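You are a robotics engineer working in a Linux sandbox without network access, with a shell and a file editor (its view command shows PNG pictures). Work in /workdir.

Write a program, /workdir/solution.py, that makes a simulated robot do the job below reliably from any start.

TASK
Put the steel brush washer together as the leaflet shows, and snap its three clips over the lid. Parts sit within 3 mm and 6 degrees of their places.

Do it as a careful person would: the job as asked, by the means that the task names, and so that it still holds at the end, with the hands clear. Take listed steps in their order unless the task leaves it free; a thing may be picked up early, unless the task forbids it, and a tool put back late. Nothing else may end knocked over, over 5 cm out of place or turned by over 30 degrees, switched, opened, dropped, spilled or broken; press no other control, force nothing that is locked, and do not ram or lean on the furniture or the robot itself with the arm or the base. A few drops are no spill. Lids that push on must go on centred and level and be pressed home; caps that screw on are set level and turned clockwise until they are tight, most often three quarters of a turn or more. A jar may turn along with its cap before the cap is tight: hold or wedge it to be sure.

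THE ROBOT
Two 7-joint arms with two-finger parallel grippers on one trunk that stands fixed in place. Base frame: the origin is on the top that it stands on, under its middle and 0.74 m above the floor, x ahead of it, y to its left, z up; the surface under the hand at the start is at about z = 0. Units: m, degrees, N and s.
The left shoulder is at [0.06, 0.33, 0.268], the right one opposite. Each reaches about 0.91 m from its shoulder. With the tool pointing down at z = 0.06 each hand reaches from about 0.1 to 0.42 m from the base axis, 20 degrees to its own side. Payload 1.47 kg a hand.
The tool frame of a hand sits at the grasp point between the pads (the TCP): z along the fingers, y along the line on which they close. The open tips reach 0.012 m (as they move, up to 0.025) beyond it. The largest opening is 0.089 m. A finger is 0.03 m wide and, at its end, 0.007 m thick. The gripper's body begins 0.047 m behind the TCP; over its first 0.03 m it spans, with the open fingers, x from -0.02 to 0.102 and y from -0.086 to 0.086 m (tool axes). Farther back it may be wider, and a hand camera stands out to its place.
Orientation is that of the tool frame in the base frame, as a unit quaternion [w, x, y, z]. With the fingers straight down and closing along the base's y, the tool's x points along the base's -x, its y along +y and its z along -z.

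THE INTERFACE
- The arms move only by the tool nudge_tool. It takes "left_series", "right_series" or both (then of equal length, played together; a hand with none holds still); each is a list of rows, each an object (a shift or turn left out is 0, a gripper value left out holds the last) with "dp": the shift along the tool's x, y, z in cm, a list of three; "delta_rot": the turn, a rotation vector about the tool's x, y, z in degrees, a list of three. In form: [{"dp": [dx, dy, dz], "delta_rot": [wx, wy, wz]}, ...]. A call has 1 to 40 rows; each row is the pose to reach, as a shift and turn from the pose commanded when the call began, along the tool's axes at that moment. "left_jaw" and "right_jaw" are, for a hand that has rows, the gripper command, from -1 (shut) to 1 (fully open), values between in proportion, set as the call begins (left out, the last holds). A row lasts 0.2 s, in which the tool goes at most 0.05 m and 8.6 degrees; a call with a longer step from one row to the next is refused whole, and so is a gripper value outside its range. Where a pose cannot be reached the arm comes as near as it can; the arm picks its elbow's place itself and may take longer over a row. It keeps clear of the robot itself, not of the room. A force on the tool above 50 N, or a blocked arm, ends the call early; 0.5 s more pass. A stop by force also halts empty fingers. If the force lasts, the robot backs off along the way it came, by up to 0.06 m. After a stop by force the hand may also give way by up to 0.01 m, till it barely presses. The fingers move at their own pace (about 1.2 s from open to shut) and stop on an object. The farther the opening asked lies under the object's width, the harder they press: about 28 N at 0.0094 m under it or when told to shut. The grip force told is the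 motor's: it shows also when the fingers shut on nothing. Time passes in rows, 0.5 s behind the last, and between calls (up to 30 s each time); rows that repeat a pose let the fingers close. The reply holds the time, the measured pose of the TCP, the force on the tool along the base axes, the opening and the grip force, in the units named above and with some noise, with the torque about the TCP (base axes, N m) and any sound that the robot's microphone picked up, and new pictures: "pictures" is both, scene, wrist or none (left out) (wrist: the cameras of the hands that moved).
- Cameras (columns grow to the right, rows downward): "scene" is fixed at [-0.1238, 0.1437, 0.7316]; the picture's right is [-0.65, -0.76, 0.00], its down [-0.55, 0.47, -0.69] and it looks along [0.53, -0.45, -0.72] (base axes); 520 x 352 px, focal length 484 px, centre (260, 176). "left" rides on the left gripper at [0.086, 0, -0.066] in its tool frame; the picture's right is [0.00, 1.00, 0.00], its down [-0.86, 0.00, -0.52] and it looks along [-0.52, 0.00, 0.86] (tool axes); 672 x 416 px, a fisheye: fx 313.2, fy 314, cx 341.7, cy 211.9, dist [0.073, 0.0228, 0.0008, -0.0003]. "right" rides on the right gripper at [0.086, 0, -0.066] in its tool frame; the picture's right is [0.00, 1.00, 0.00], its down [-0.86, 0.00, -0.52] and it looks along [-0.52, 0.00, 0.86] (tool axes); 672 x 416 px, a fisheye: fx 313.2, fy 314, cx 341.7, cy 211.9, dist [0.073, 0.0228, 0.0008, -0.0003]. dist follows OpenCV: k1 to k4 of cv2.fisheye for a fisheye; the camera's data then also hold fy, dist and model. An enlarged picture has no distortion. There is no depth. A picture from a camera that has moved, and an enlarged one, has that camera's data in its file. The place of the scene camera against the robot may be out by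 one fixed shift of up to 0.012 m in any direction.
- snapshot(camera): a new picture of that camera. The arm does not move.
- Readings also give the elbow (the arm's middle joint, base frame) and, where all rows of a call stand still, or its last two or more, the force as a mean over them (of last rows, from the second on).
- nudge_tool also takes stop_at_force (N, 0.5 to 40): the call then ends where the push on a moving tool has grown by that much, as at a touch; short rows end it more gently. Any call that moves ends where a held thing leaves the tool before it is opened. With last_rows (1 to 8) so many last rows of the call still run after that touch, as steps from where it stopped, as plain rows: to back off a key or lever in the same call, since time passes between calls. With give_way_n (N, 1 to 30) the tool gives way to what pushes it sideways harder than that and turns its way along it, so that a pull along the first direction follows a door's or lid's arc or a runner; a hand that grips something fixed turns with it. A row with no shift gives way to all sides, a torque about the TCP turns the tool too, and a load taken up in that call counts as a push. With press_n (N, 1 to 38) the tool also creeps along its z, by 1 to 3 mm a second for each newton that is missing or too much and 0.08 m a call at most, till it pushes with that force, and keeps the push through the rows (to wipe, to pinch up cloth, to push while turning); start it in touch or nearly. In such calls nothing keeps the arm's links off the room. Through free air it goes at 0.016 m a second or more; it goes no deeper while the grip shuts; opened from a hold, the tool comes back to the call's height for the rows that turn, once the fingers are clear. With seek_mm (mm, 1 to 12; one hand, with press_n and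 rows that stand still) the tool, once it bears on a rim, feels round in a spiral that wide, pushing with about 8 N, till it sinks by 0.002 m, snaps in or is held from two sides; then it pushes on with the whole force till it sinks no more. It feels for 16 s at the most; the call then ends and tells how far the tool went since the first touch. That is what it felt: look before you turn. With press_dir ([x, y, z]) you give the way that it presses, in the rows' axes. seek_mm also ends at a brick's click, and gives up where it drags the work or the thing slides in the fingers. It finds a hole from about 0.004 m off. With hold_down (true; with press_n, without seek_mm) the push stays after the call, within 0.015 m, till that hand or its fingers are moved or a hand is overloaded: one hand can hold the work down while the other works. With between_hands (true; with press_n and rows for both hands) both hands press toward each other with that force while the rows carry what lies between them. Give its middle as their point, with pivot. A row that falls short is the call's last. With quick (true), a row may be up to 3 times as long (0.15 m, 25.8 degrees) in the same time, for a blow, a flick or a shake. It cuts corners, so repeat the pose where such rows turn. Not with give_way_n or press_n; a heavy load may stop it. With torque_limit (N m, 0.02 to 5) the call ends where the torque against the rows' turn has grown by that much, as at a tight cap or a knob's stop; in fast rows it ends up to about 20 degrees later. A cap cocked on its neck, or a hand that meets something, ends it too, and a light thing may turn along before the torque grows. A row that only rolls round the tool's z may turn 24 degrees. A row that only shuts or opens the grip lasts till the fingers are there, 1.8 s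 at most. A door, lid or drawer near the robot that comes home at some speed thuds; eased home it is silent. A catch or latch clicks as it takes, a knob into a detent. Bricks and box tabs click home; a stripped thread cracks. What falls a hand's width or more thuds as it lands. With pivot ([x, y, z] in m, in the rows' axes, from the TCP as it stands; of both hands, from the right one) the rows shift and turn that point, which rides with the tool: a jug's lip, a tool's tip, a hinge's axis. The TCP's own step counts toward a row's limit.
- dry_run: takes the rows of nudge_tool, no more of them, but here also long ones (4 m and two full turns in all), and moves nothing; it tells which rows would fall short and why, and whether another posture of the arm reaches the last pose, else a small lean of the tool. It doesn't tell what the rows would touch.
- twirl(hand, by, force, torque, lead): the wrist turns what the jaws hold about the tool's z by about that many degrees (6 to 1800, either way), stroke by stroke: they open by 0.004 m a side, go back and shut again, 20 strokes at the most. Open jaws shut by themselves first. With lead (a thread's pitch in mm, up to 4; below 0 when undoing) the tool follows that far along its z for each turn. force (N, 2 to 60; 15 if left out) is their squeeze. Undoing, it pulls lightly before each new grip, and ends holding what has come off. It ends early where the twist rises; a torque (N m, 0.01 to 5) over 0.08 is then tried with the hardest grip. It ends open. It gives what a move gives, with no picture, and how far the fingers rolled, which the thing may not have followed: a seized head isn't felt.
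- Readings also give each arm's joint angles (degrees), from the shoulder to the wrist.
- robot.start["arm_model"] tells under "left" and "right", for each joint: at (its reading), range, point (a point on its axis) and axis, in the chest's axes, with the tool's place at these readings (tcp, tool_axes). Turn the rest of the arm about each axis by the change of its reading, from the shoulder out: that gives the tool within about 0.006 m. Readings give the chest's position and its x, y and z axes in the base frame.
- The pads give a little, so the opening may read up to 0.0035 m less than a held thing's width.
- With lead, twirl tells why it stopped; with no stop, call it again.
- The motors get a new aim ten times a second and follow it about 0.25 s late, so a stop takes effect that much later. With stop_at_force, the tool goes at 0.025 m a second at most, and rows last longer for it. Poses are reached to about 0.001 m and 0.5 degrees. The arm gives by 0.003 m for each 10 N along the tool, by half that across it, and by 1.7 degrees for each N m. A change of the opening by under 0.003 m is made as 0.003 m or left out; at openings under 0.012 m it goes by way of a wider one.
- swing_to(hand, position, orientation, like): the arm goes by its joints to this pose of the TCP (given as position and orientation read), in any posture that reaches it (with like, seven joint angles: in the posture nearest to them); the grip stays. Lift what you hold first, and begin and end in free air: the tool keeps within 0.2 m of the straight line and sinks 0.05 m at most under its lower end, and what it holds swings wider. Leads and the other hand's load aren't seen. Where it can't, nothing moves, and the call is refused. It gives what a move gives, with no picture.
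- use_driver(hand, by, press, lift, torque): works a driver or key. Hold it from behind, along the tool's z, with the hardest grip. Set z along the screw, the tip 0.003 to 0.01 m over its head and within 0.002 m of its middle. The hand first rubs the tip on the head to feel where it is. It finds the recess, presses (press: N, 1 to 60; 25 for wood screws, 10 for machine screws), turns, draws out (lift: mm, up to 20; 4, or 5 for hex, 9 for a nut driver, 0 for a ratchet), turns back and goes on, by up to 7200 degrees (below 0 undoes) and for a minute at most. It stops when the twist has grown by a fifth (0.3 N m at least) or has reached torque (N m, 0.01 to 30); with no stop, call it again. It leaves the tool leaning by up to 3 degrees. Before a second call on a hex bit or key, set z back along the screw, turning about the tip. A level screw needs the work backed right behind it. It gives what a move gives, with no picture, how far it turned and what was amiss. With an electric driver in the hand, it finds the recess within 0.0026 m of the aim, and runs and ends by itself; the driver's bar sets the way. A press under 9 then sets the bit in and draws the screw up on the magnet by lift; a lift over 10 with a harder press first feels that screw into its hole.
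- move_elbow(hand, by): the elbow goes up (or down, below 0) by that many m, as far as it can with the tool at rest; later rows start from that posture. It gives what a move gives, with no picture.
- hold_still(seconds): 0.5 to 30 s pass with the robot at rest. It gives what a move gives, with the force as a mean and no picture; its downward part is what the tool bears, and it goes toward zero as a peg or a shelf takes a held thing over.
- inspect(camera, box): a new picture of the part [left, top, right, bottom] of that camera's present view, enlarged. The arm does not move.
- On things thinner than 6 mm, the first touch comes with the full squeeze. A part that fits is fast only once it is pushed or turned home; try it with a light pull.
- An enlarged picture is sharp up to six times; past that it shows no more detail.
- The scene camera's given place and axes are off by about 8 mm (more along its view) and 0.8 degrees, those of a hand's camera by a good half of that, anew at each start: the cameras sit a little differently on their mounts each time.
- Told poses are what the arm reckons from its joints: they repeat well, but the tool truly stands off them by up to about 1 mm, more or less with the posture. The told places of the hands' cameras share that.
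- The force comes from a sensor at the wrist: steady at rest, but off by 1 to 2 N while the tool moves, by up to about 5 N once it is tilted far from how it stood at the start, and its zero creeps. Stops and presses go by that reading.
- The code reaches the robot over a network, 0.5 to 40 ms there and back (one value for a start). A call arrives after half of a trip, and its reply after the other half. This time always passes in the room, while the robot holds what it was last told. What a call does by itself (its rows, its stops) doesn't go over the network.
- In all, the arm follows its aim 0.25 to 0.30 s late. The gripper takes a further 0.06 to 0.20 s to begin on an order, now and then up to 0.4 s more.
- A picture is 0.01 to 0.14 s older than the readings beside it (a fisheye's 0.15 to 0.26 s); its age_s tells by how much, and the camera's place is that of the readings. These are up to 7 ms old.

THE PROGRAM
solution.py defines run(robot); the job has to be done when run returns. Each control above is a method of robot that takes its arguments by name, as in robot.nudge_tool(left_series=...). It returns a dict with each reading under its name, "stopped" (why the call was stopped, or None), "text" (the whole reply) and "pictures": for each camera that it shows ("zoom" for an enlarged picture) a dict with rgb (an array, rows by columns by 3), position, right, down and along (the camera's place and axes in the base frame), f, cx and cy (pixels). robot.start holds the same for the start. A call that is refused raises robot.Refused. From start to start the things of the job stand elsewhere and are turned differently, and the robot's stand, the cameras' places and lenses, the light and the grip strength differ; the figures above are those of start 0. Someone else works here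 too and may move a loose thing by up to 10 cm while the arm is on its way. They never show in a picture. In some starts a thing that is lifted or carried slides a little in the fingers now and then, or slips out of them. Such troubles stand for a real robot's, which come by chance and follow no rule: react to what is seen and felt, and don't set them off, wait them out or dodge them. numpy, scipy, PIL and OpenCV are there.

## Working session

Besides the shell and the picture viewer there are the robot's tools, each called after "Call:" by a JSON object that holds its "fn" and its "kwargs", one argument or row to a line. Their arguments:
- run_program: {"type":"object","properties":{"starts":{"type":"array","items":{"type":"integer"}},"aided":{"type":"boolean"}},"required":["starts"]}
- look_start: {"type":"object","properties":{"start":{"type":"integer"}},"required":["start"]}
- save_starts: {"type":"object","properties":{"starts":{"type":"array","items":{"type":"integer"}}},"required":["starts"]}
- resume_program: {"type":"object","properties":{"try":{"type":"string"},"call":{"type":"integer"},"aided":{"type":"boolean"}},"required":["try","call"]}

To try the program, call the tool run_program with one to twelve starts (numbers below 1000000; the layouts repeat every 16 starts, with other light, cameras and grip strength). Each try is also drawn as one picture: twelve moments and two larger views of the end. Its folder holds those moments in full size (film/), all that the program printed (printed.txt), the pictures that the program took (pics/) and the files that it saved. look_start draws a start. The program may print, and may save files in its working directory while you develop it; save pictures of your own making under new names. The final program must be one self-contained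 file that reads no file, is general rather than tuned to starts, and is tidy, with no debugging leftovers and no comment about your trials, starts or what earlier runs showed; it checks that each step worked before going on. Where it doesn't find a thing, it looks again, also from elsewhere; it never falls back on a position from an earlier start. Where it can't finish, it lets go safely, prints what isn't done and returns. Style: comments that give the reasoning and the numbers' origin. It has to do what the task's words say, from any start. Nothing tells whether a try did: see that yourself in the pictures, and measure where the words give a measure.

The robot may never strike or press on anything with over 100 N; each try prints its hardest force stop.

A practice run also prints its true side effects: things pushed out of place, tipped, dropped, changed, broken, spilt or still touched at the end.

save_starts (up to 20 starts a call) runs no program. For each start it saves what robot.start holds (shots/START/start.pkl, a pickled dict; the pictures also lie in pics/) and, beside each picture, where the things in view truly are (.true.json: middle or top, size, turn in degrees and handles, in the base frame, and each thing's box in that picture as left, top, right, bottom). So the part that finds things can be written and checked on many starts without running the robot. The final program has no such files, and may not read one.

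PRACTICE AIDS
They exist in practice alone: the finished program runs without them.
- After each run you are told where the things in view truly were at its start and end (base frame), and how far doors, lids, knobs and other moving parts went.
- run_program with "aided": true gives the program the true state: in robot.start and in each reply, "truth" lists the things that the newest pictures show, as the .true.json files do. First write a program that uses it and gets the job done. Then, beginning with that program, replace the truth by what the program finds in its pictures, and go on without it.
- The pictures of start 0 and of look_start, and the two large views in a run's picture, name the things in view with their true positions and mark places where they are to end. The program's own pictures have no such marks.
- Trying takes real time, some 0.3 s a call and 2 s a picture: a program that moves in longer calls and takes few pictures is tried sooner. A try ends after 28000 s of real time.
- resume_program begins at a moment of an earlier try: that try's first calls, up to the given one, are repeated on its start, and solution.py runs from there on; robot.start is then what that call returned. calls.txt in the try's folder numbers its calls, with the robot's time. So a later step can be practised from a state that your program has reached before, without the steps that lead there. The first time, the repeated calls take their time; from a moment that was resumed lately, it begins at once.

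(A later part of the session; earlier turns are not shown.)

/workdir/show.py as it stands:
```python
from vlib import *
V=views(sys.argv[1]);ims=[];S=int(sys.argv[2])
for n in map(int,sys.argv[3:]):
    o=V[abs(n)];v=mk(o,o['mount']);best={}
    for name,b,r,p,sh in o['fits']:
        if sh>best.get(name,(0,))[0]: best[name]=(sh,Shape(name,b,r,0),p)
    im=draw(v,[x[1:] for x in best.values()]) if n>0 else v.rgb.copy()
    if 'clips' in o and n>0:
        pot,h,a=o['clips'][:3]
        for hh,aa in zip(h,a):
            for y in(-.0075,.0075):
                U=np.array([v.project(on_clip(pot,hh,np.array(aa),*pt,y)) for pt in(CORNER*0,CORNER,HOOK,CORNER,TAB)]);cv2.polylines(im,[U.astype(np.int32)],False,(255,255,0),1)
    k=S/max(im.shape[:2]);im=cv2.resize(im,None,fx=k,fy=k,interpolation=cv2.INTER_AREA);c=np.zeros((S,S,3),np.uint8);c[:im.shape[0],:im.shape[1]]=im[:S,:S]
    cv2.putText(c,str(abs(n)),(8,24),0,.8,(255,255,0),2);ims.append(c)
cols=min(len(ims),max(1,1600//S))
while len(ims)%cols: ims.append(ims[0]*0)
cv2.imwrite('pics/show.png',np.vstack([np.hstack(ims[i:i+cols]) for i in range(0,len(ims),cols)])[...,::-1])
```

```bash
cd /workdir && export OMP_NUM_THREADS=1 OPENBLAS_NUM_THREADS=1 && python show.py 025_start1 520 -161 -180 -136 && sed -n 30,42p runs/025_start0/printed.txt | cut -c1-200; sed -n 28,48p runs/025_start3/printed.txt | cut -c1-260; grep -n "fit look pot" runs/025_start3/printed.txt | sed -n 25,45p | cut -c1-120; ls runs/025_start3/film runs/025_start3/pics | head -30
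```

```text
[64]   fit look basket l 0.49 [ 351.9 -124.1   12.9] tilt 3.6 err [-1.1  1.9  6.9] tt 0
Setback: the basket is not where it was
[64] let_go
[64] locate basket
[64]  plan left cost 0.01 gap 135 [] [ 50  11   5 117  -1  52 -24]
[66]   fit look pot l 0.78 [ 354.3 -124.8   -0. ] tilt 0.0 err [ 1.   2.1 -0. ] tt 0
[66]   fit look_in_pot basket l 0.89 [ 353.7 -124.4    5.5] tilt 0.4 err [ 0.7  1.6 -0.5] tt 0
[66]   fit look_in_pot basket l 0.42 [ 359.2 -133.9   51. ] tilt 2.5 err [ 6.2 -7.9 45. ] tt 0
[66] put_in scrubber
[66]  plan left cost 0.06 gap 60 [] [ 54   2  12 129   0  50 -54]
[71]   fit look scrubber l 0.94 [ 228.5 -120.9    0.5] tilt 0.1 err [0.5 0.1 0.5] tt 0
[73]   fit look scrubber l 0.93 [ 228.7 -120.2    0.4] tilt 0.1 err [0.7 0.8 0.4] tt 0
[73]   fit take scrubber l 0.83 [ 228.4 -120.9    1.3] tilt 0.1 err [0.4 0.1 1.3] tt 0
[61] put_in scrubber
[61]  plan left cost 0.07 gap 51 [] [ 92  11 -19 118   5  52 -30]
[66]   fit look scrubber l 0.88 [ 192.  -185.6    0.2] tilt 0.2 err [ 1.  -0.6  0.2] tt 0
[68]   fit look scrubber l 0.94 [ 192.1 -185.1    0.2] tilt 0.2 err [ 1.1 -0.1  0.2] tt 0
[68]   fit take scrubber l 0.89 [ 192.  -185.7    0.8] tilt 0.2 err [ 1.  -0.7  0.8] tt 0
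[73]   fit look_in_hand scrubber l 0.49 [ 193.1 -186.3   80.2] tilt 0.7 err [ 1.1 -1.3 -1.8] tt 1
[73]   fit look_in_hand scrubber l 0.39 [ 193.2 -186.    76.2] tilt 6.2 err [ 1.2 -1.  -5.8] tt 1
[73]   fit look_in_hand scrubber l 0.56 [ 193.1 -185.7   82. ] tilt 6.9 err [ 1.1 -0.7 -0. ] tt 1
[73]   fit look_in_hand scrubber l 0.26 [ 193.2 -186.8   73.5] tilt 13.6 err [ 1.2 -1.8 -8.5] tt 1
[73]   fit look_in_hand scrubber l 0.63 [ 193.3 -184.6   81.9] tilt 13.9 err [ 1.3  0.4 -0.1] tt 1
[73]   fit look_in_hand scrubber l 0.49 [ 192.6 -189.2   76.1] tilt 23.7 err [ 0.6 -4.2 -5.9] tt 1
[73]   fit look_in_hand scrubber l 0.41 [ 193.4 -184.3   84.1] tilt 24.2 err [1.4 0.7 2.1] tt 1
[74] seat scrubber
[75]   fit look_in_hand scrubber l 0.78 [ 261.3 -275.2   82.8] tilt 0.4 err [ 1.3 -0.2 -0.2] tt 0
[75]   fit look pot l 0.76 [ 260.7 -276.3   -0.2] tilt 0.1 err [-0.6 -0.6 -0.2] tt 0
[84]   stop: stopped in row 7 (left hand): the force on the tool changed by as much as was asked; the commanded pose now lies on the row's line, as far along as th ('l', array([ 260. , -277.6,   72.7]), array([0.4, 0.2, 0.2]))
[88]   fit look pot l 0.88 [ 261.  -276.1   -0.4] tilt 0.0 err [-0.3 -0.4 -0.4] tt 0
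[88]   fit look_in_pot scrubber l 0.86 [ 260.8 -277.3    9.6] tilt 0.2 err [ 0.8 -0.3 -0.4] tt 0
[88]   fit look_in_pot scrubber l 0.54 [ 260.4 -279.8   64.4] tilt 0.5 err [ 0.4 -2.8 54.4] tt 0
[88] put_in ring
[90]  plan right cost 0.41 gap 39 [] [ 50 -36 -69 142 141 -60 108]
107:[220]   fit look pot r 0.94 [ 258.2 -275.6   -0.7] tilt 0.0 err [-1.1 -0.9 -0.7] tt 0
111:[223]   fit look pot r 0.97 [ 258.2 -275.3   -0.6] tilt 0.0 err [-1.1 -0.6 -0.6] tt 0
113:[235]   fit look pot r 0.95 [ 258.3 -275.7   -0.3] tilt 0.0 err [-1.   0.  -0.3] tt 0
117:[239]   fit look pot r 0.97 [ 258.  -275.8   -0.5] tilt 0.0 err [-1.3 -0.1 -0.5] tt 0
119:[251]   fit look pot r 0.95 [ 258.7 -276.8   -0.6] tilt 0.0 err [-1.5 -0.1 -0.6] tt 0
123:[261]   fit look pot l 0.76 [ 259.4 -277.3   -0.5] tilt 0.0 err [-0.9 -0.7 -0.5] tt 0
125:[273]   fit look pot l 0.49 [ 259.9 -277.5    0.2] tilt 0.0 err [-0.4 -0.9  0.2] tt 0
132:[286]   fit look pot r 0.85 [ 258.9 -277.    -0.8] tilt 0.0 err [-1.4 -0.4 -0.8] tt 0
136:[295]   fit look pot l 0.58 [ 259.1 -277.6   -0.3] tilt 0.0 err [-1.2 -1.  -0.3] tt 0
143:[308]   fit look pot r 0.84 [ 258.9 -276.9   -0.7] tilt 0.0 err [-1.4 -0.3 -0.7] tt 0
147:[317]   fit look pot l 0.58 [ 259.1 -277.7   -0.1] tilt 0.0 err [-1.1 -1.1 -0.1] tt 0
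154:[330]   fit look pot r 0.87 [ 258.8 -277.1   -0.5] tilt 0.0 err [-1.4 -0.4 -0.5] tt 0
158:[339]   fit look pot l 0.55 [ 259.1 -277.7   -0.1] tilt 0.0 err [-1.2 -1.1 -0.1] tt 0
165:[352]   fit look pot r 0.84 [ 259.  -277.1   -0.7] tilt 0.0 err [-1.3 -0.5 -0.7] tt 0
169:[361]   fit look pot l 0.57 [ 259.4 -277.6   -0.1] tilt 0.0 err [-0.9 -1.  -0.1] tt 0
176:[374]   fit look pot r 0.87 [ 258.6 -276.8   -0.9] tilt 0.0 err [-1.7 -0.2 -0.9] tt 0
180:[383]   fit look pot l 0.60 [ 259.4 -277.6   -0.1] tilt 0.0 err [-0.9 -1.  -0.1] tt 0
187:[396]   fit look pot r 0.88 [ 258.9 -276.8   -0.7] tilt 0.0 err [-1.4 -0.2 -0.7] tt 0
191:[405]   fit look pot l 0.68 [ 259.5 -277.6   -0.5] tilt 0.0 err [-0.8 -1.  -0.5] tt 0
193:[417]   fit look pot l 0.62 [ 259.4 -278.3    0. ] tilt 0.0 err [-0.9 -0.7  0. ] tt 0
200:[430]   fit look pot r 0.87 [ 259.1 -277.7   -0.7] tilt 0.0 err [-1.2 -0.  -0.7] tt 0
runs/025_start3/film:
00_0s.png
01_46s.png
02_85s.png
03_135s.png
04_190s.png
05_262s.png
06_363s.png
07_500s.png
08_651s.png
09_806s.png
10_943s.png
11_1089s.png

runs/025_start3/pics:
000_left.json
000_left.png
000_right.json
000_right.png
000_scene.json
000_scene.png
007_right.json
007_right.png
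011_right.json
011_right.png
020_zoom.json
020_zoom.png
022_zoom.json
022_zoom.png
025_zoom.json
```

View /workdir/pics/show.png

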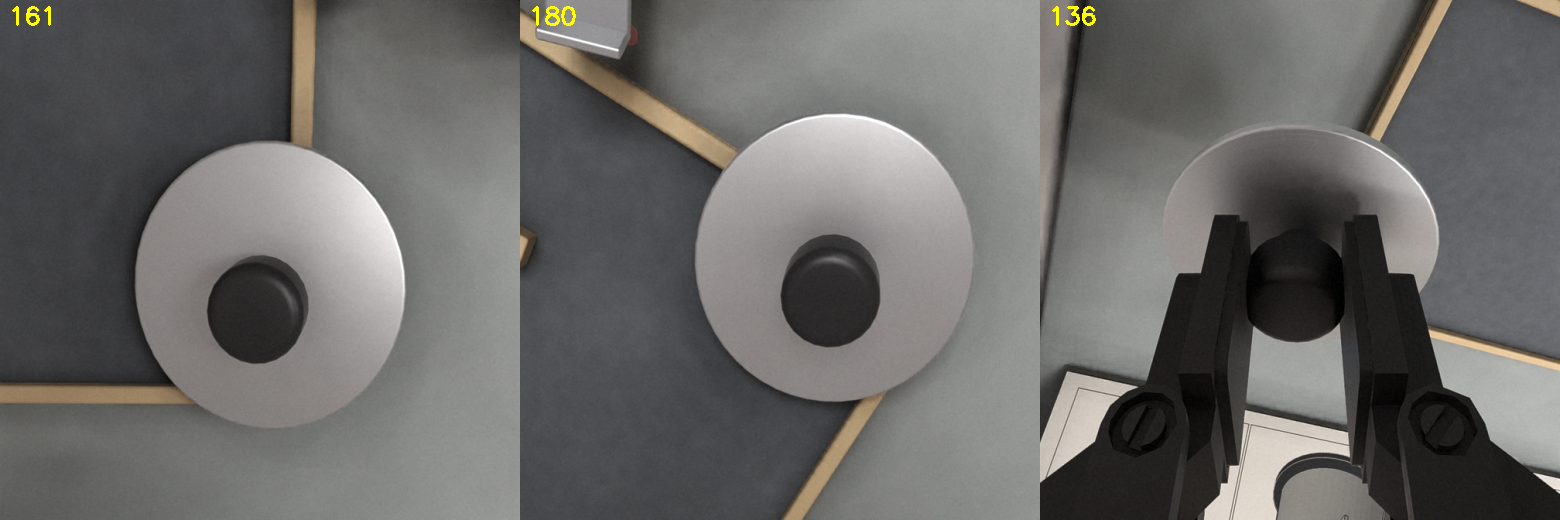

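```bash
cd /workdir; wc -l src/*.py dev.py; cat src/a_geom.py src/b_kin.py
```

```text
  111 src/a_geom.py
  131 src/b_kin.py
  134 src/c_plan.py
  363 src/d_see.py
  117 src/e_arm.py
  633 src/f_job.py
   90 dev.py
 1579 total
"""Put the steel brush washer together and snap its three clips.

The leaflet's order is basket, scrubber, sealing ring, lid, clips. Every part is
round, so each is found by fitting its circles to the edges in the hand cameras'
pictures. A clip is taken by its sides and turned up about its hinge. Its catch
takes more force than the jaws give and the pot is light, so one hand pushes it
home while the other backs the pot.

Units: metres, degrees and newtons, in the base frame.
"""
import itertools
from dataclasses import dataclass, field
from functools import cached_property

import cv2
import numpy as np
from scipy.ndimage import maximum_filter
from scipy.optimize import least_squares
from scipy.spatial.distance import cdist
from scipy.spatial.transform import Rotation

MM = 0.001
UP = np.array([0.0, 0.0, 1.0])
SIDES = ('right', 'left')


class Stuck(Exception):
    """A step did not work; the text says why."""


class Lost(Stuck):
    """A thing is not where it was last seen."""

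    def __init__(self, shape):
        super().__init__(f'the {shape.name} is not where it was')
        self.shape = shape


# ------------------------------------------------------------------ geometry

def unit(v):
    return v / np.linalg.norm(v, axis=-1, keepdims=True)


def about(axis, angle):
    """Rotation matrices about the axis 'x', 'y' or 'z'; angle may be an array."""
    angle = np.radians(angle)
    k = 'xyz'.index(axis)
    i, j = (k + 1) % 3, (k + 2) % 3
    R = np.zeros(np.shape(angle) + (3, 3))
    R[..., k, k] = 1
    R[..., i, i] = R[..., j, j] = np.cos(angle)
    R[..., j, i] = np.sin(angle)
    R[..., i, j] = -R[..., j, i]
    return R


def turned(rotvec):
    return Rotation.from_rotvec(rotvec).as_matrix()


def rotvec(R):
    return Rotation.from_matrix(R).as_rotvec()


def slant(heading, lean=90.0):
    """The unit vector that leans from straight up toward a heading."""
    return (about('z', heading) @ about('y', lean))[..., 2]


def attitude(heading, lean=0.0, spin=0.0, sideways=0.0):
    """A tool frame with the fingers down and the wrist leaning toward a heading.

    With no spin the camera is on the side of that heading and the jaws close across it.
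    """
    return (about('z', heading) @ about('y', lean) @ about('x', sideways)
            @ about('z', spin) @ np.diag([1.0, -1.0, -1.0]))


def compose(a, b):
    """Pose b, which is given in the frame of pose a, in the base frame; a pose is (point, frame)."""
    return a[0] + a[1] @ b[0], a[1] @ b[1]


def inverse(pose):
    return -pose[1].T @ pose[0], pose[1].T


def tilt(frame):
    return np.degrees(np.arccos(np.clip(frame[2, 2], -1, 1)))


def uprighting(frame):
    """The least turn that makes the frame's z point straight up."""
    axis = np.cross(frame[:, 2], UP) + [1e-9, 0, 0]
    return turned(unit(axis) * np.radians(tilt(frame)))


def bearing(v):
    return np.degrees(np.arctan2(v[1], v[0]))


def between(a, b, n):
    """n poses from after pose a up to pose b, evenly spaced."""
    turn = rotvec(a[1].T @ b[1])
    return [(a[0] + (b[0] - a[0]) * s, a[1] @ turned(turn * s)) for s in np.arange(1, n + 1) / n]


def tip_reach(opening):
    """How far the fingertips stand beyond the TCP: they swing on 55 mm links, from 12 to 25 mm."""
    return np.sqrt(0.055 ** 2 - (opening / 2 - 0.0089) ** 2) - 0.030


# ------------------------------------------------------------------ the arms' build

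# The arm of robot.start['arm_model'] with all joints at zero, from its shoulder. It then
# points straight up, and its joints turn about z and y by turns.
SHOULDER = {'left': np.array([0.06, 0.33, 0.268]), 'right': np.array([0.06, -0.33, 0.268])}
JOINT_SIGN = {'left': np.array([-1, 1, -1, 1, -1, 1, -1]), 'right': np.ones(7)}
JOINT_POINT = np.array([[0, 0, 0], [0, 0, 0], [0, 0, .293], [.0525, 0, .293],
                        [-.025, 0, .6355], [-.025, 0, .6355], [-.101, 0, .7325]])
JOINT_LOW = np.array([-175, -116, -175, -3, -175, -95, -175])
JOINT_HIGH = np.array([175, 118, 175, 181, 175, 178, 175])
TCP_POINT, TCP_FRAME = np.array([-.101, 0, .8823]), np.diag([-1.0, -1.0, 1.0])

# The robot's bulk as rods (link, end, end, radius), measured in the scene camera's pictures.
# Link 0 is the column under the shoulder; HAND and FINGERS are given in the tool frame.
HAND, FINGERS = 8, 9
RODS = [
    (0, (0, 0, -.25), (0, 0, 0), .056),
    (2, (0, .07, -.01), (0, .07, .10), .05), (2, (0, .03, .13), (0, 0, .21), .045),
    (3, (0, 0, .25), (.0525, 0, .293), .05),
    (4, (.0525, -.06, .293), (-.025, -.055, .365), .048), (4, (-.025, 0, .39), (-.025, 0, .5), .043),
    (5, (-.025, -.02, .55), (-.025, -.04, .6355), .04),
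    (6, (-.025, .01, .6355), (-.101, 0, .6355), .043), (6, (-.101, 0, .68), (-.101, 0, .73), .045),
    (HAND, (0, -.012, -.11), (0, .012, -.11), .04), (HAND, (0, -.03, -.066), (0, .03, -.066), .022),
    (HAND, (-.04, 0, -.088), (-.04, 0, -.112), .018),
    (HAND, (.05, 0, -.088), (.07, 0, -.085), .014), (HAND, (.092, 0, -.085), (.092, 0, -.075), .022),
    (FINGERS, (0, -.03, -.03), (0, .03, -.03), .018), (FINGERS, (0, -.008, .008), (0, .008, .008), .018),
]
# The scene camera's post and its foot stand between the arms, in the base frame.
POST = [(0, (-.01, 0, .1), (-.15, 0, .65), .03), (0, (-.1, 0, .06), (.02, 0, .06), .06)]


def rods_to_balls(rods):
    """Link, centre and radius of overlapping balls that fill the rods."""
    balls = []
    for link, a, b, radius in rods:
        count = int(np.linalg.norm(np.subtract(a, b)) / (1.2 * radius)) + 2
        for centre in np.linspace(a, b, count):
            balls.append((link, TCP_POINT + TCP_FRAME @ centre if link >= HAND else centre, radius))
    return [np.array(column) for column in zip(*balls)]


BALL_LINK, BALL_CENTRE, BALL_RADIUS = rods_to_balls(RODS)
_, POST_CENTRE, POST_RADIUS = rods_to_balls(POST)
# Balls of one arm that can meet: the column or upper arm with what lies past the elbow,
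# and the forearm with the hand.
_near, _far = BALL_LINK[:, None], BALL_LINK[None, :]
SELF_PAIRS = np.nonzero((_near == 0) & (_far >= 4) | (_near == 2) & (_far >= 5)
                        | np.isin(_near, (3, 4)) & (_far >= HAND))


def link_frames(side, q):
    """Rotation and shift of links 0 to 7 for each row of joint angles."""
    R, t = np.tile(np.eye(3), (len(q), 1, 1)), np.tile(SHOULDER[side], (len(q), 1))
    frames = [(R, t)]
    for axis, point, angle in zip('zyzyzyz', JOINT_POINT, (q * JOINT_SIGN[side]).T):
        turn = R @ about(axis, angle)
        R, t = turn, t + (R - turn) @ point
        frames.append((R, t))
    return frames


def tool_poses(frames):
    R, t = frames[-1]
    return t + R @ TCP_POINT, R @ TCP_FRAME


def ball_centres(side, q):
    frames = link_frames(side, q)
    return np.stack([frames[min(link, 7)][1] + frames[min(link, 7)][0] @ centre
                     for link, centre in zip(BALL_LINK, BALL_CENTRE)], 1)


def postures(side, p, R):
    """Joint angles that put the tool at a pose, for joint 7 in steps of 6 degrees.

    Joint 7 fixes the wrist's centre, whose distance from the shoulder gives the elbow's
    angle. The forearm must lie square to joint 6, which leaves two places for the elbow.
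    """
    def triad(a, b):
        a, normal = unit(a), unit(np.cross(a, b))
        return np.stack([a, normal, np.cross(a, normal)], -1)

    q7 = np.arange(-174.0, 180, 6)
    link6 = R @ TCP_FRAME @ about('z', -q7)
    wrist, axis6 = p - link6 @ (TCP_POINT - JOINT_POINT[5]) - SHOULDER[side], link6[..., 1]
    upper, fore = JOINT_POINT[3], JOINT_POINT[4] - JOINT_POINT[3]
    flat = wrist - axis6 * np.sum(wrist * axis6, 1, keepdims=True)
    found = []
    with np.errstate(invalid='ignore'):
        bend = np.arccos((np.sum(wrist ** 2, 1) - upper @ upper - fore @ fore)
                         / (2 * np.linalg.norm(upper) * np.linalg.norm(fore)))
        q4 = np.degrees(np.arctan2(upper[0], upper[2]) - np.arctan2(fore[0], fore[2]) + bend)
        elbow = about('y', q4)
        span, along = upper + elbow @ fore, elbow[..., 2]
        swivel = np.arccos(np.sum(span * along, 1) / np.linalg.norm(flat, axis=1))[:, None]
        for way, s in itertools.product((1, -1), repeat=2):
            axis5 = np.cos(swivel) * unit(flat) + way * np.sin(swivel) * np.cross(axis6, unit(flat))
            A = triad(wrist, axis5) @ triad(span, along).swapaxes(1, 2)
            W = (A @ elbow).swapaxes(1, 2) @ link6
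            q1, q2, q3, q5, q6 = np.degrees([
                np.arctan2(s * A[:, 1, 2], s * A[:, 0, 2]), s * np.arccos(A[:, 2, 2]),
                np.arctan2(s * A[:, 2, 1], -s * A[:, 2, 0]),
                np.arctan2(-W[:, 0, 1], W[:, 1, 1]), np.arctan2(-W[:, 2, 0], W[:, 2, 2])])
            found.append(np.stack([q1, q2, q3, q4, q5, q6, q7], 1) * JOINT_SIGN[side])
    q = np.concatenate(found)
    return q[joint_reserve(q) > 3]


def joint_reserve(q):
    return np.minimum(q - JOINT_LOW, JOINT_HIGH - q).min(-1)


def follow(side, q, p, R):
    """The postures that rows lead to from q, and how far they miss the nearby poses (p, R).

    The robot follows rows with the least joint motion, as the damped pseudo-inverse does.
    """
    for _ in range(3):
        frames = link_frames(side, q)
        now, frame = tool_poses(frames)
        columns = []
        for k, (turn, shift) in enumerate(frames[1:]):
            axis = turn[..., 2 - k % 2] * JOINT_SIGN[side][k]
            columns.append(np.hstack([np.cross(axis, now - shift - turn @ JOINT_POINT[k]), axis]))
        J = np.stack(columns, -1)
        error = np.hstack([p - now, np.cross(frame, R, axis=-2).sum(-1) / 2])
        step = J.swapaxes(1, 2) @ np.linalg.solve(J @ J.swapaxes(1, 2) + 1e-4 * np.eye(6), error[..., None])
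        q = q + np.degrees(step[..., 0])
    return q, np.linalg.norm(error, axis=1)
```

```bash
cd /workdir; cat src/c_plan.py src/e_arm.py
```

```text
# ------------------------------------------------------------------ planning

CARD_HEIGHT, CARD_LEAN = 0.27, np.radians(36)   # the leaflet is a tent card that leans away
TRAVEL_FLOOR = 0.1                              # over the finished washer, which is 0.09 high
AMPLE = 0.03                                    # a clearance that needs no bettering


@dataclass
class Room:
    """What the arms must keep off, besides the robot; the robot itself does not watch for it."""
    wall: float                                 # y of the wall on the right
    card: np.ndarray                            # the cards' foot line: x = card[0] + card[1] * y
    things: list = field(default_factory=list)  # upright cylinders (x, y, radius, height)

    def clearance(self, side, q, other=None, floor=None):
        """For each posture, the least gap to the room, the robot and the other arm's balls.

        At work the fingers are among the things on purpose; a floor holds for them as well.
        """
        centres = ball_centres(side, q)
        a, b = SELF_PAIRS
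        own = np.linalg.norm(centres[:, a] - centres[:, b], axis=-1) - BALL_RADIUS[a] - BALL_RADIUS[b]
        moving = BALL_LINK > 0
        centres, radius = centres[:, moving], BALL_RADIUS[moving]
        x, y, z = np.moveaxis(centres, -1, 0)
        to_card = (self.card[0] + self.card[1] * y - x) * np.cos(CARD_LEAN) + z * np.sin(CARD_LEAN)
        gap = np.minimum(y - self.wall, np.maximum(to_card, z - CARD_HEIGHT))
        fixed, size = POST_CENTRE, POST_RADIUS
        if other is not None:
            fixed, size = np.vstack([fixed, other]), np.r_[size, BALL_RADIUS]
        gap = np.minimum(gap, (cdist(centres.reshape(-1, 3), fixed) - size).min(1).reshape(gap.shape))
        if floor is not None:
            gap = np.minimum(gap, z - floor + AMPLE)
        below = z - 0.022                       # the trays and what lies in them
        for tx, ty, reach, height in self.things:
            out, over = np.hypot(x - tx, y - ty) - reach, z - height
            below = np.minimum(below, np.hypot(np.maximum(out, 0), np.maximum(over, 0)))
        gap = np.where(BALL_LINK[moving] == FINGERS, gap, np.minimum(gap, below + 0.01))
        # The robot itself keeps its links a little apart, and falls short rather than close in.
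        return np.minimum((gap - radius).min(1), own.min(1) - 0.01)


@dataclass
class Route:
    """One way to do a piece of work: the tool's poses in turn, and how much worse than ideal it is."""
    poses: list
    cost: float = 0.0
    choice: tuple = ()


@dataclass
class Plan:
    side: str
    route: Route
    joints: np.ndarray      # the posture at each pose of the route
    gap: float              # the least clearance on the way
    cost: float


def plans(room, side, routes, q_now, other=None, stay=False):
    """Plans for one arm, best first. The routes have equally many poses.

    With stay, the arm keeps its posture and each route begins at its present pose.
    """
    def worth(gap, reserve):
        # A clearance that falls from AMPLE to nothing costs 3, as does a joint near its limit.
        return 3 * (np.maximum(1 - gap / AMPLE, 0) ** 2 + np.maximum(1 - reserve / 15, 0) ** 2)

    def cheapest(cost, most):
        # Only a few postures a route, so that the shortlist stays varied.
        order = np.argsort(cost)
        return np.concatenate([order[which[order] == k][:most] for k in np.unique(which)])

    entries = [q_now[None] if stay else postures(side, *route.poses[0]) for route in routes]
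    q, which = np.concatenate(entries), np.repeat(np.arange(len(routes)), [len(e) for e in entries])
    if not len(q):
        return []
    # The other costs: swinging far, and an elbow that hangs low over the table.
    elbow = SHOULDER[side][2] + 0.3 * np.cos(np.radians(q[:, 1]))
    base = (np.array([route.cost for route in routes])[which]
            + np.abs(q - q_now).sum(1) / 1200 + 2 * np.maximum(0.45 - elbow, 0))
    gap, reserve = room.clearance(side, q, other), joint_reserve(q)
    if stay:
        gap, reserve = np.full_like(gap, AMPLE), np.full_like(gap, 15)
    keep = cheapest(base + worth(gap, reserve), max(8, 600 // len(routes)))
    q, which, base, gap, reserve = (v[keep] for v in (q, which, base, gap, reserve))
    joints = [q]
    for k in range(1, len(routes[0].poses)):
        legs = [(route.poses[k - 1], route.poses[k]) for route in routes]
        count = 1 + int(max(np.linalg.norm(b[0] - a[0]) / 0.04 + np.linalg.norm(rotvec(a[1].T @ b[1])) / 0.25
                            for a, b in legs))
        for step in zip(*(between(a, b, count) for a, b in legs)):
            q, miss = follow(side, q, *(np.array(v)[which] for v in zip(*step)))
            gap = np.minimum(gap, room.clearance(side, q, other))
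            reserve = np.where(miss > 0.003, -1, np.minimum(reserve, joint_reserve(q)))
        joints.append(q)
    joints, cost = np.stack(joints, 1), base + worth(gap, reserve)
    return [Plan(side, routes[which[i]], joints[i], gap[i], cost[i])
            for i in np.argsort(cost) if gap[i] > 0 and reserve[i] > 2]


def swing_path(room, side, start, goal, other, rng):
    """Postures to pass, the goal included, so that straight moves of the joints stay clear."""
    ends = room.clearance(side, np.array([start, goal]), other, TRAVEL_FLOOR)

    def gaps(a, b, count=16):
        q = a[:, None] + (b - a)[:, None] * np.linspace(0, 1, count)[:, None]
        return room.clearance(side, q.reshape(-1, 7), other, TRAVEL_FLOOR).reshape(len(q), -1).min(1)

    # The way need not be roomier than its ends.
    wanted = min(0.8 * AMPLE, ends.min() - 0.003)
    if gaps(start[None], goal[None], 40)[0] > wanted:
        return [goal]
    best = (-np.inf, None)
    for spread in (15, 25, 40, 60):
        via = start + (goal - start) * rng.uniform(0, 1, (400, 1)) + rng.normal(0, spread, (400, 7))
        via = via[(joint_reserve(via) > 8) & (room.clearance(side, via, other, TRAVEL_FLOOR) > AMPLE)]
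        if not len(via):
            continue
        via = via[np.argsort(np.linalg.norm(via - start, axis=1) + np.linalg.norm(via - goal, axis=1))][:120]
        out, back = gaps(start[None], via), gaps(via, goal[None])
        ways = [([v], min(a, b)) for v, a, b in zip(via, out, back)]
        for i, j in itertools.product(np.argsort(-np.minimum(out, wanted), kind='stable')[:8],
                                      np.argsort(-np.minimum(back, wanted), kind='stable')[:8]):
            ways.append(([via[i], via[j]], min(out[i], back[j], gaps(via[[i]], via[[j]])[0])))
        for way, gap in ways:
            if gap >= wanted:
                return way + [goal]
            best = max(best, (gap, way), key=lambda pair: pair[0])
    if best[0] > 0.003:
        return best[1] + [goal]
    raise Stuck(f'the {side} arm has no clear way')


# ------------------------------------------------------------------ moving

FULL_OPENING = 0.0888
CAMERA_PLACE = np.array([0.086, 0.0, -0.066])   # in the tool frame
# Out of the way, each arm stands up in the plane of its own column, hand over the cards' height.
REST = {'right': np.array([90.0, -5, -90, 70, 0, 110, 120]),
        'left': np.array([-10.0, -25, 0, 105, 0, 100, -150])}


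class Arm:
    """One arm with its readings. Moves start from the measured pose, so no error adds up."""

    def __init__(self, robot, side):
        self.robot, self.side = robot, side
        self.mount = None                       # the camera's offset from its told place
        self.load, self.grip = None, None       # the part in the fingers, and its pose in the tool frame
        self.loose = 0.012                      # the opening that frees the fingers from their present work
        self.lens = robot.start['pictures'][side]
        self.read(robot.start)
        # The camera's told axes in the tool frame.
        self.camera_axes = self.R.T @ np.column_stack([self.lens[k] for k in ('right', 'down', 'along')])

    def read(self, reply):
        w, x, y, z = reply[f'{self.side}_orientation']
        self.R = Rotation.from_quat([x, y, z, w]).as_matrix()
        self.p = np.array(reply[f'{self.side}_position'])
        self.q = np.array(reply[f'{self.side}_joint angles'])
        self.force = np.array(reply[f'{self.side}_contact_force'])
        self.moment = np.array(reply[f'{self.side}_moment'])
        self.opening = reply[f'{self.side}_grip_width']
        return reply

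    @property
    def pose(self):
        return self.p, self.R

    def balls(self):
        return ball_centres(self.side, self.q[None])[0]

    def series(self, poses):
        return [{'dp': (100 * self.R.T @ (p - self.p)).tolist(),
                 'delta_rot': np.degrees(rotvec(self.R.T @ R)).tolist()} for p, R in poses]

    def steps(self, poses, pace):
        """The way through the poses, cut into rows of at most pace and 6 degrees."""
        rows = [self.pose]
        for pose in poses:
            length = max(np.linalg.norm(pose[0] - rows[-1][0]) / pace,
                         np.degrees(np.linalg.norm(rotvec(rows[-1][1].T @ pose[1]))) / 6)
            rows += between(rows[-1], pose, int(length) + 1)
        return rows[1:]

    def move(self, *poses, pace=0.025, touch=None):
        """Go through the poses. With touch, go slowly, stop at that force and tell if it did."""
        rows = self.steps(poses, pace)
        rows += [rows[-1]] * 2                  # the arm lags its aim by more than a row
        options = {} if touch is None else {'stop_at_force': touch}
        for k in range(0, len(rows), 40):
            reply = self.read(self.robot.nudge_tool(
                **{f'{self.side}_series': self.series(rows[k:k + 40])}, **options))
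            if reply['stopped']:
                if touch is None:
                    raise Stuck(reply['stopped'])
                return True
        if np.linalg.norm(self.p - poses[-1][0]) > 0.012:
            raise Stuck(f'the {self.side} arm fell short')
        return False

    def reach(self, pose):
        """Go to a nearby pose and take out the millimetre or so by which the arm misses it."""
        for _ in range(4):
            if (np.linalg.norm(self.p - pose[0]) < 0.3 * MM
                    and np.linalg.norm(rotvec(self.R.T @ pose[1])) < np.radians(0.3)):
                break
            self.move(pose, pace=0.015)

    def shift(self, by, **options):
        return self.move((self.p + by, self.R), **options)

    def jaws(self, opening):
        """Set the opening; the rows outlast the fingers' travel, 1.2 s over all, and their delay."""
        rows = 3 + int(7 * abs(opening - self.opening) / FULL_OPENING)
        self.read(self.robot.nudge_tool(**{f'{self.side}_series': [{'dp': [0, 0, 0]}] * rows,
                                           f'{self.side}_jaw': 2 * opening / FULL_OPENING - 1}))

    def can_follow(self, poses):
        """Ask the robot, which knows its own shape best, whether rows would reach the poses."""
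        reply = self.robot.dry_run(**{f'{self.side}_series': self.series(poses)})
        return 'every row is in reach' in reply['text']

    def swing(self, goal):
        """Go to a posture, in hops so short that the robot's own way stays near the straight one."""
        hops = 1 + int(np.abs(goal - self.q).max() / 70)
        for q in np.linspace(self.q, goal, hops + 1)[1:]:
            (p,), (R,) = tool_poses(link_frames(self.side, q[None]))
            x, y, z, w = Rotation.from_matrix(R).as_quat().tolist()
            try:
                reply = self.read(self.robot.swing_to(hand=self.side, position=p.tolist(),
                                                      orientation=[w, x, y, z], like=q.tolist()))
            except self.robot.Refused as refusal:
                raise Stuck(f'swing refused: {refusal}') from None
            if reply['stopped']:
                raise Stuck(reply['stopped'])

    def view(self, point=None, radius=None):
        """A picture from the hand; given a point, an enlargement of what lies within radius of it."""
        if point is None:
            return View(self.robot.snapshot(camera=self.side)['pictures'][self.side], self)
        told = dict(self.lens, position=self.p + self.R @ CAMERA_PLACE)
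        told['right'], told['down'], told['along'] = (self.R @ self.camera_axes).T
        whole = View(told, self)
        centre, half = whole.project(point), radius * whole.scale(point)
        size = np.array(whole.rgb.shape[1::-1])
        box = np.r_[np.clip(centre - half, 0, size - 40), np.clip(centre + half, 40, size)]
        return View(self.robot.inspect(camera=self.side, box=[int(v) for v in box])['pictures']['zoom'], self)
```

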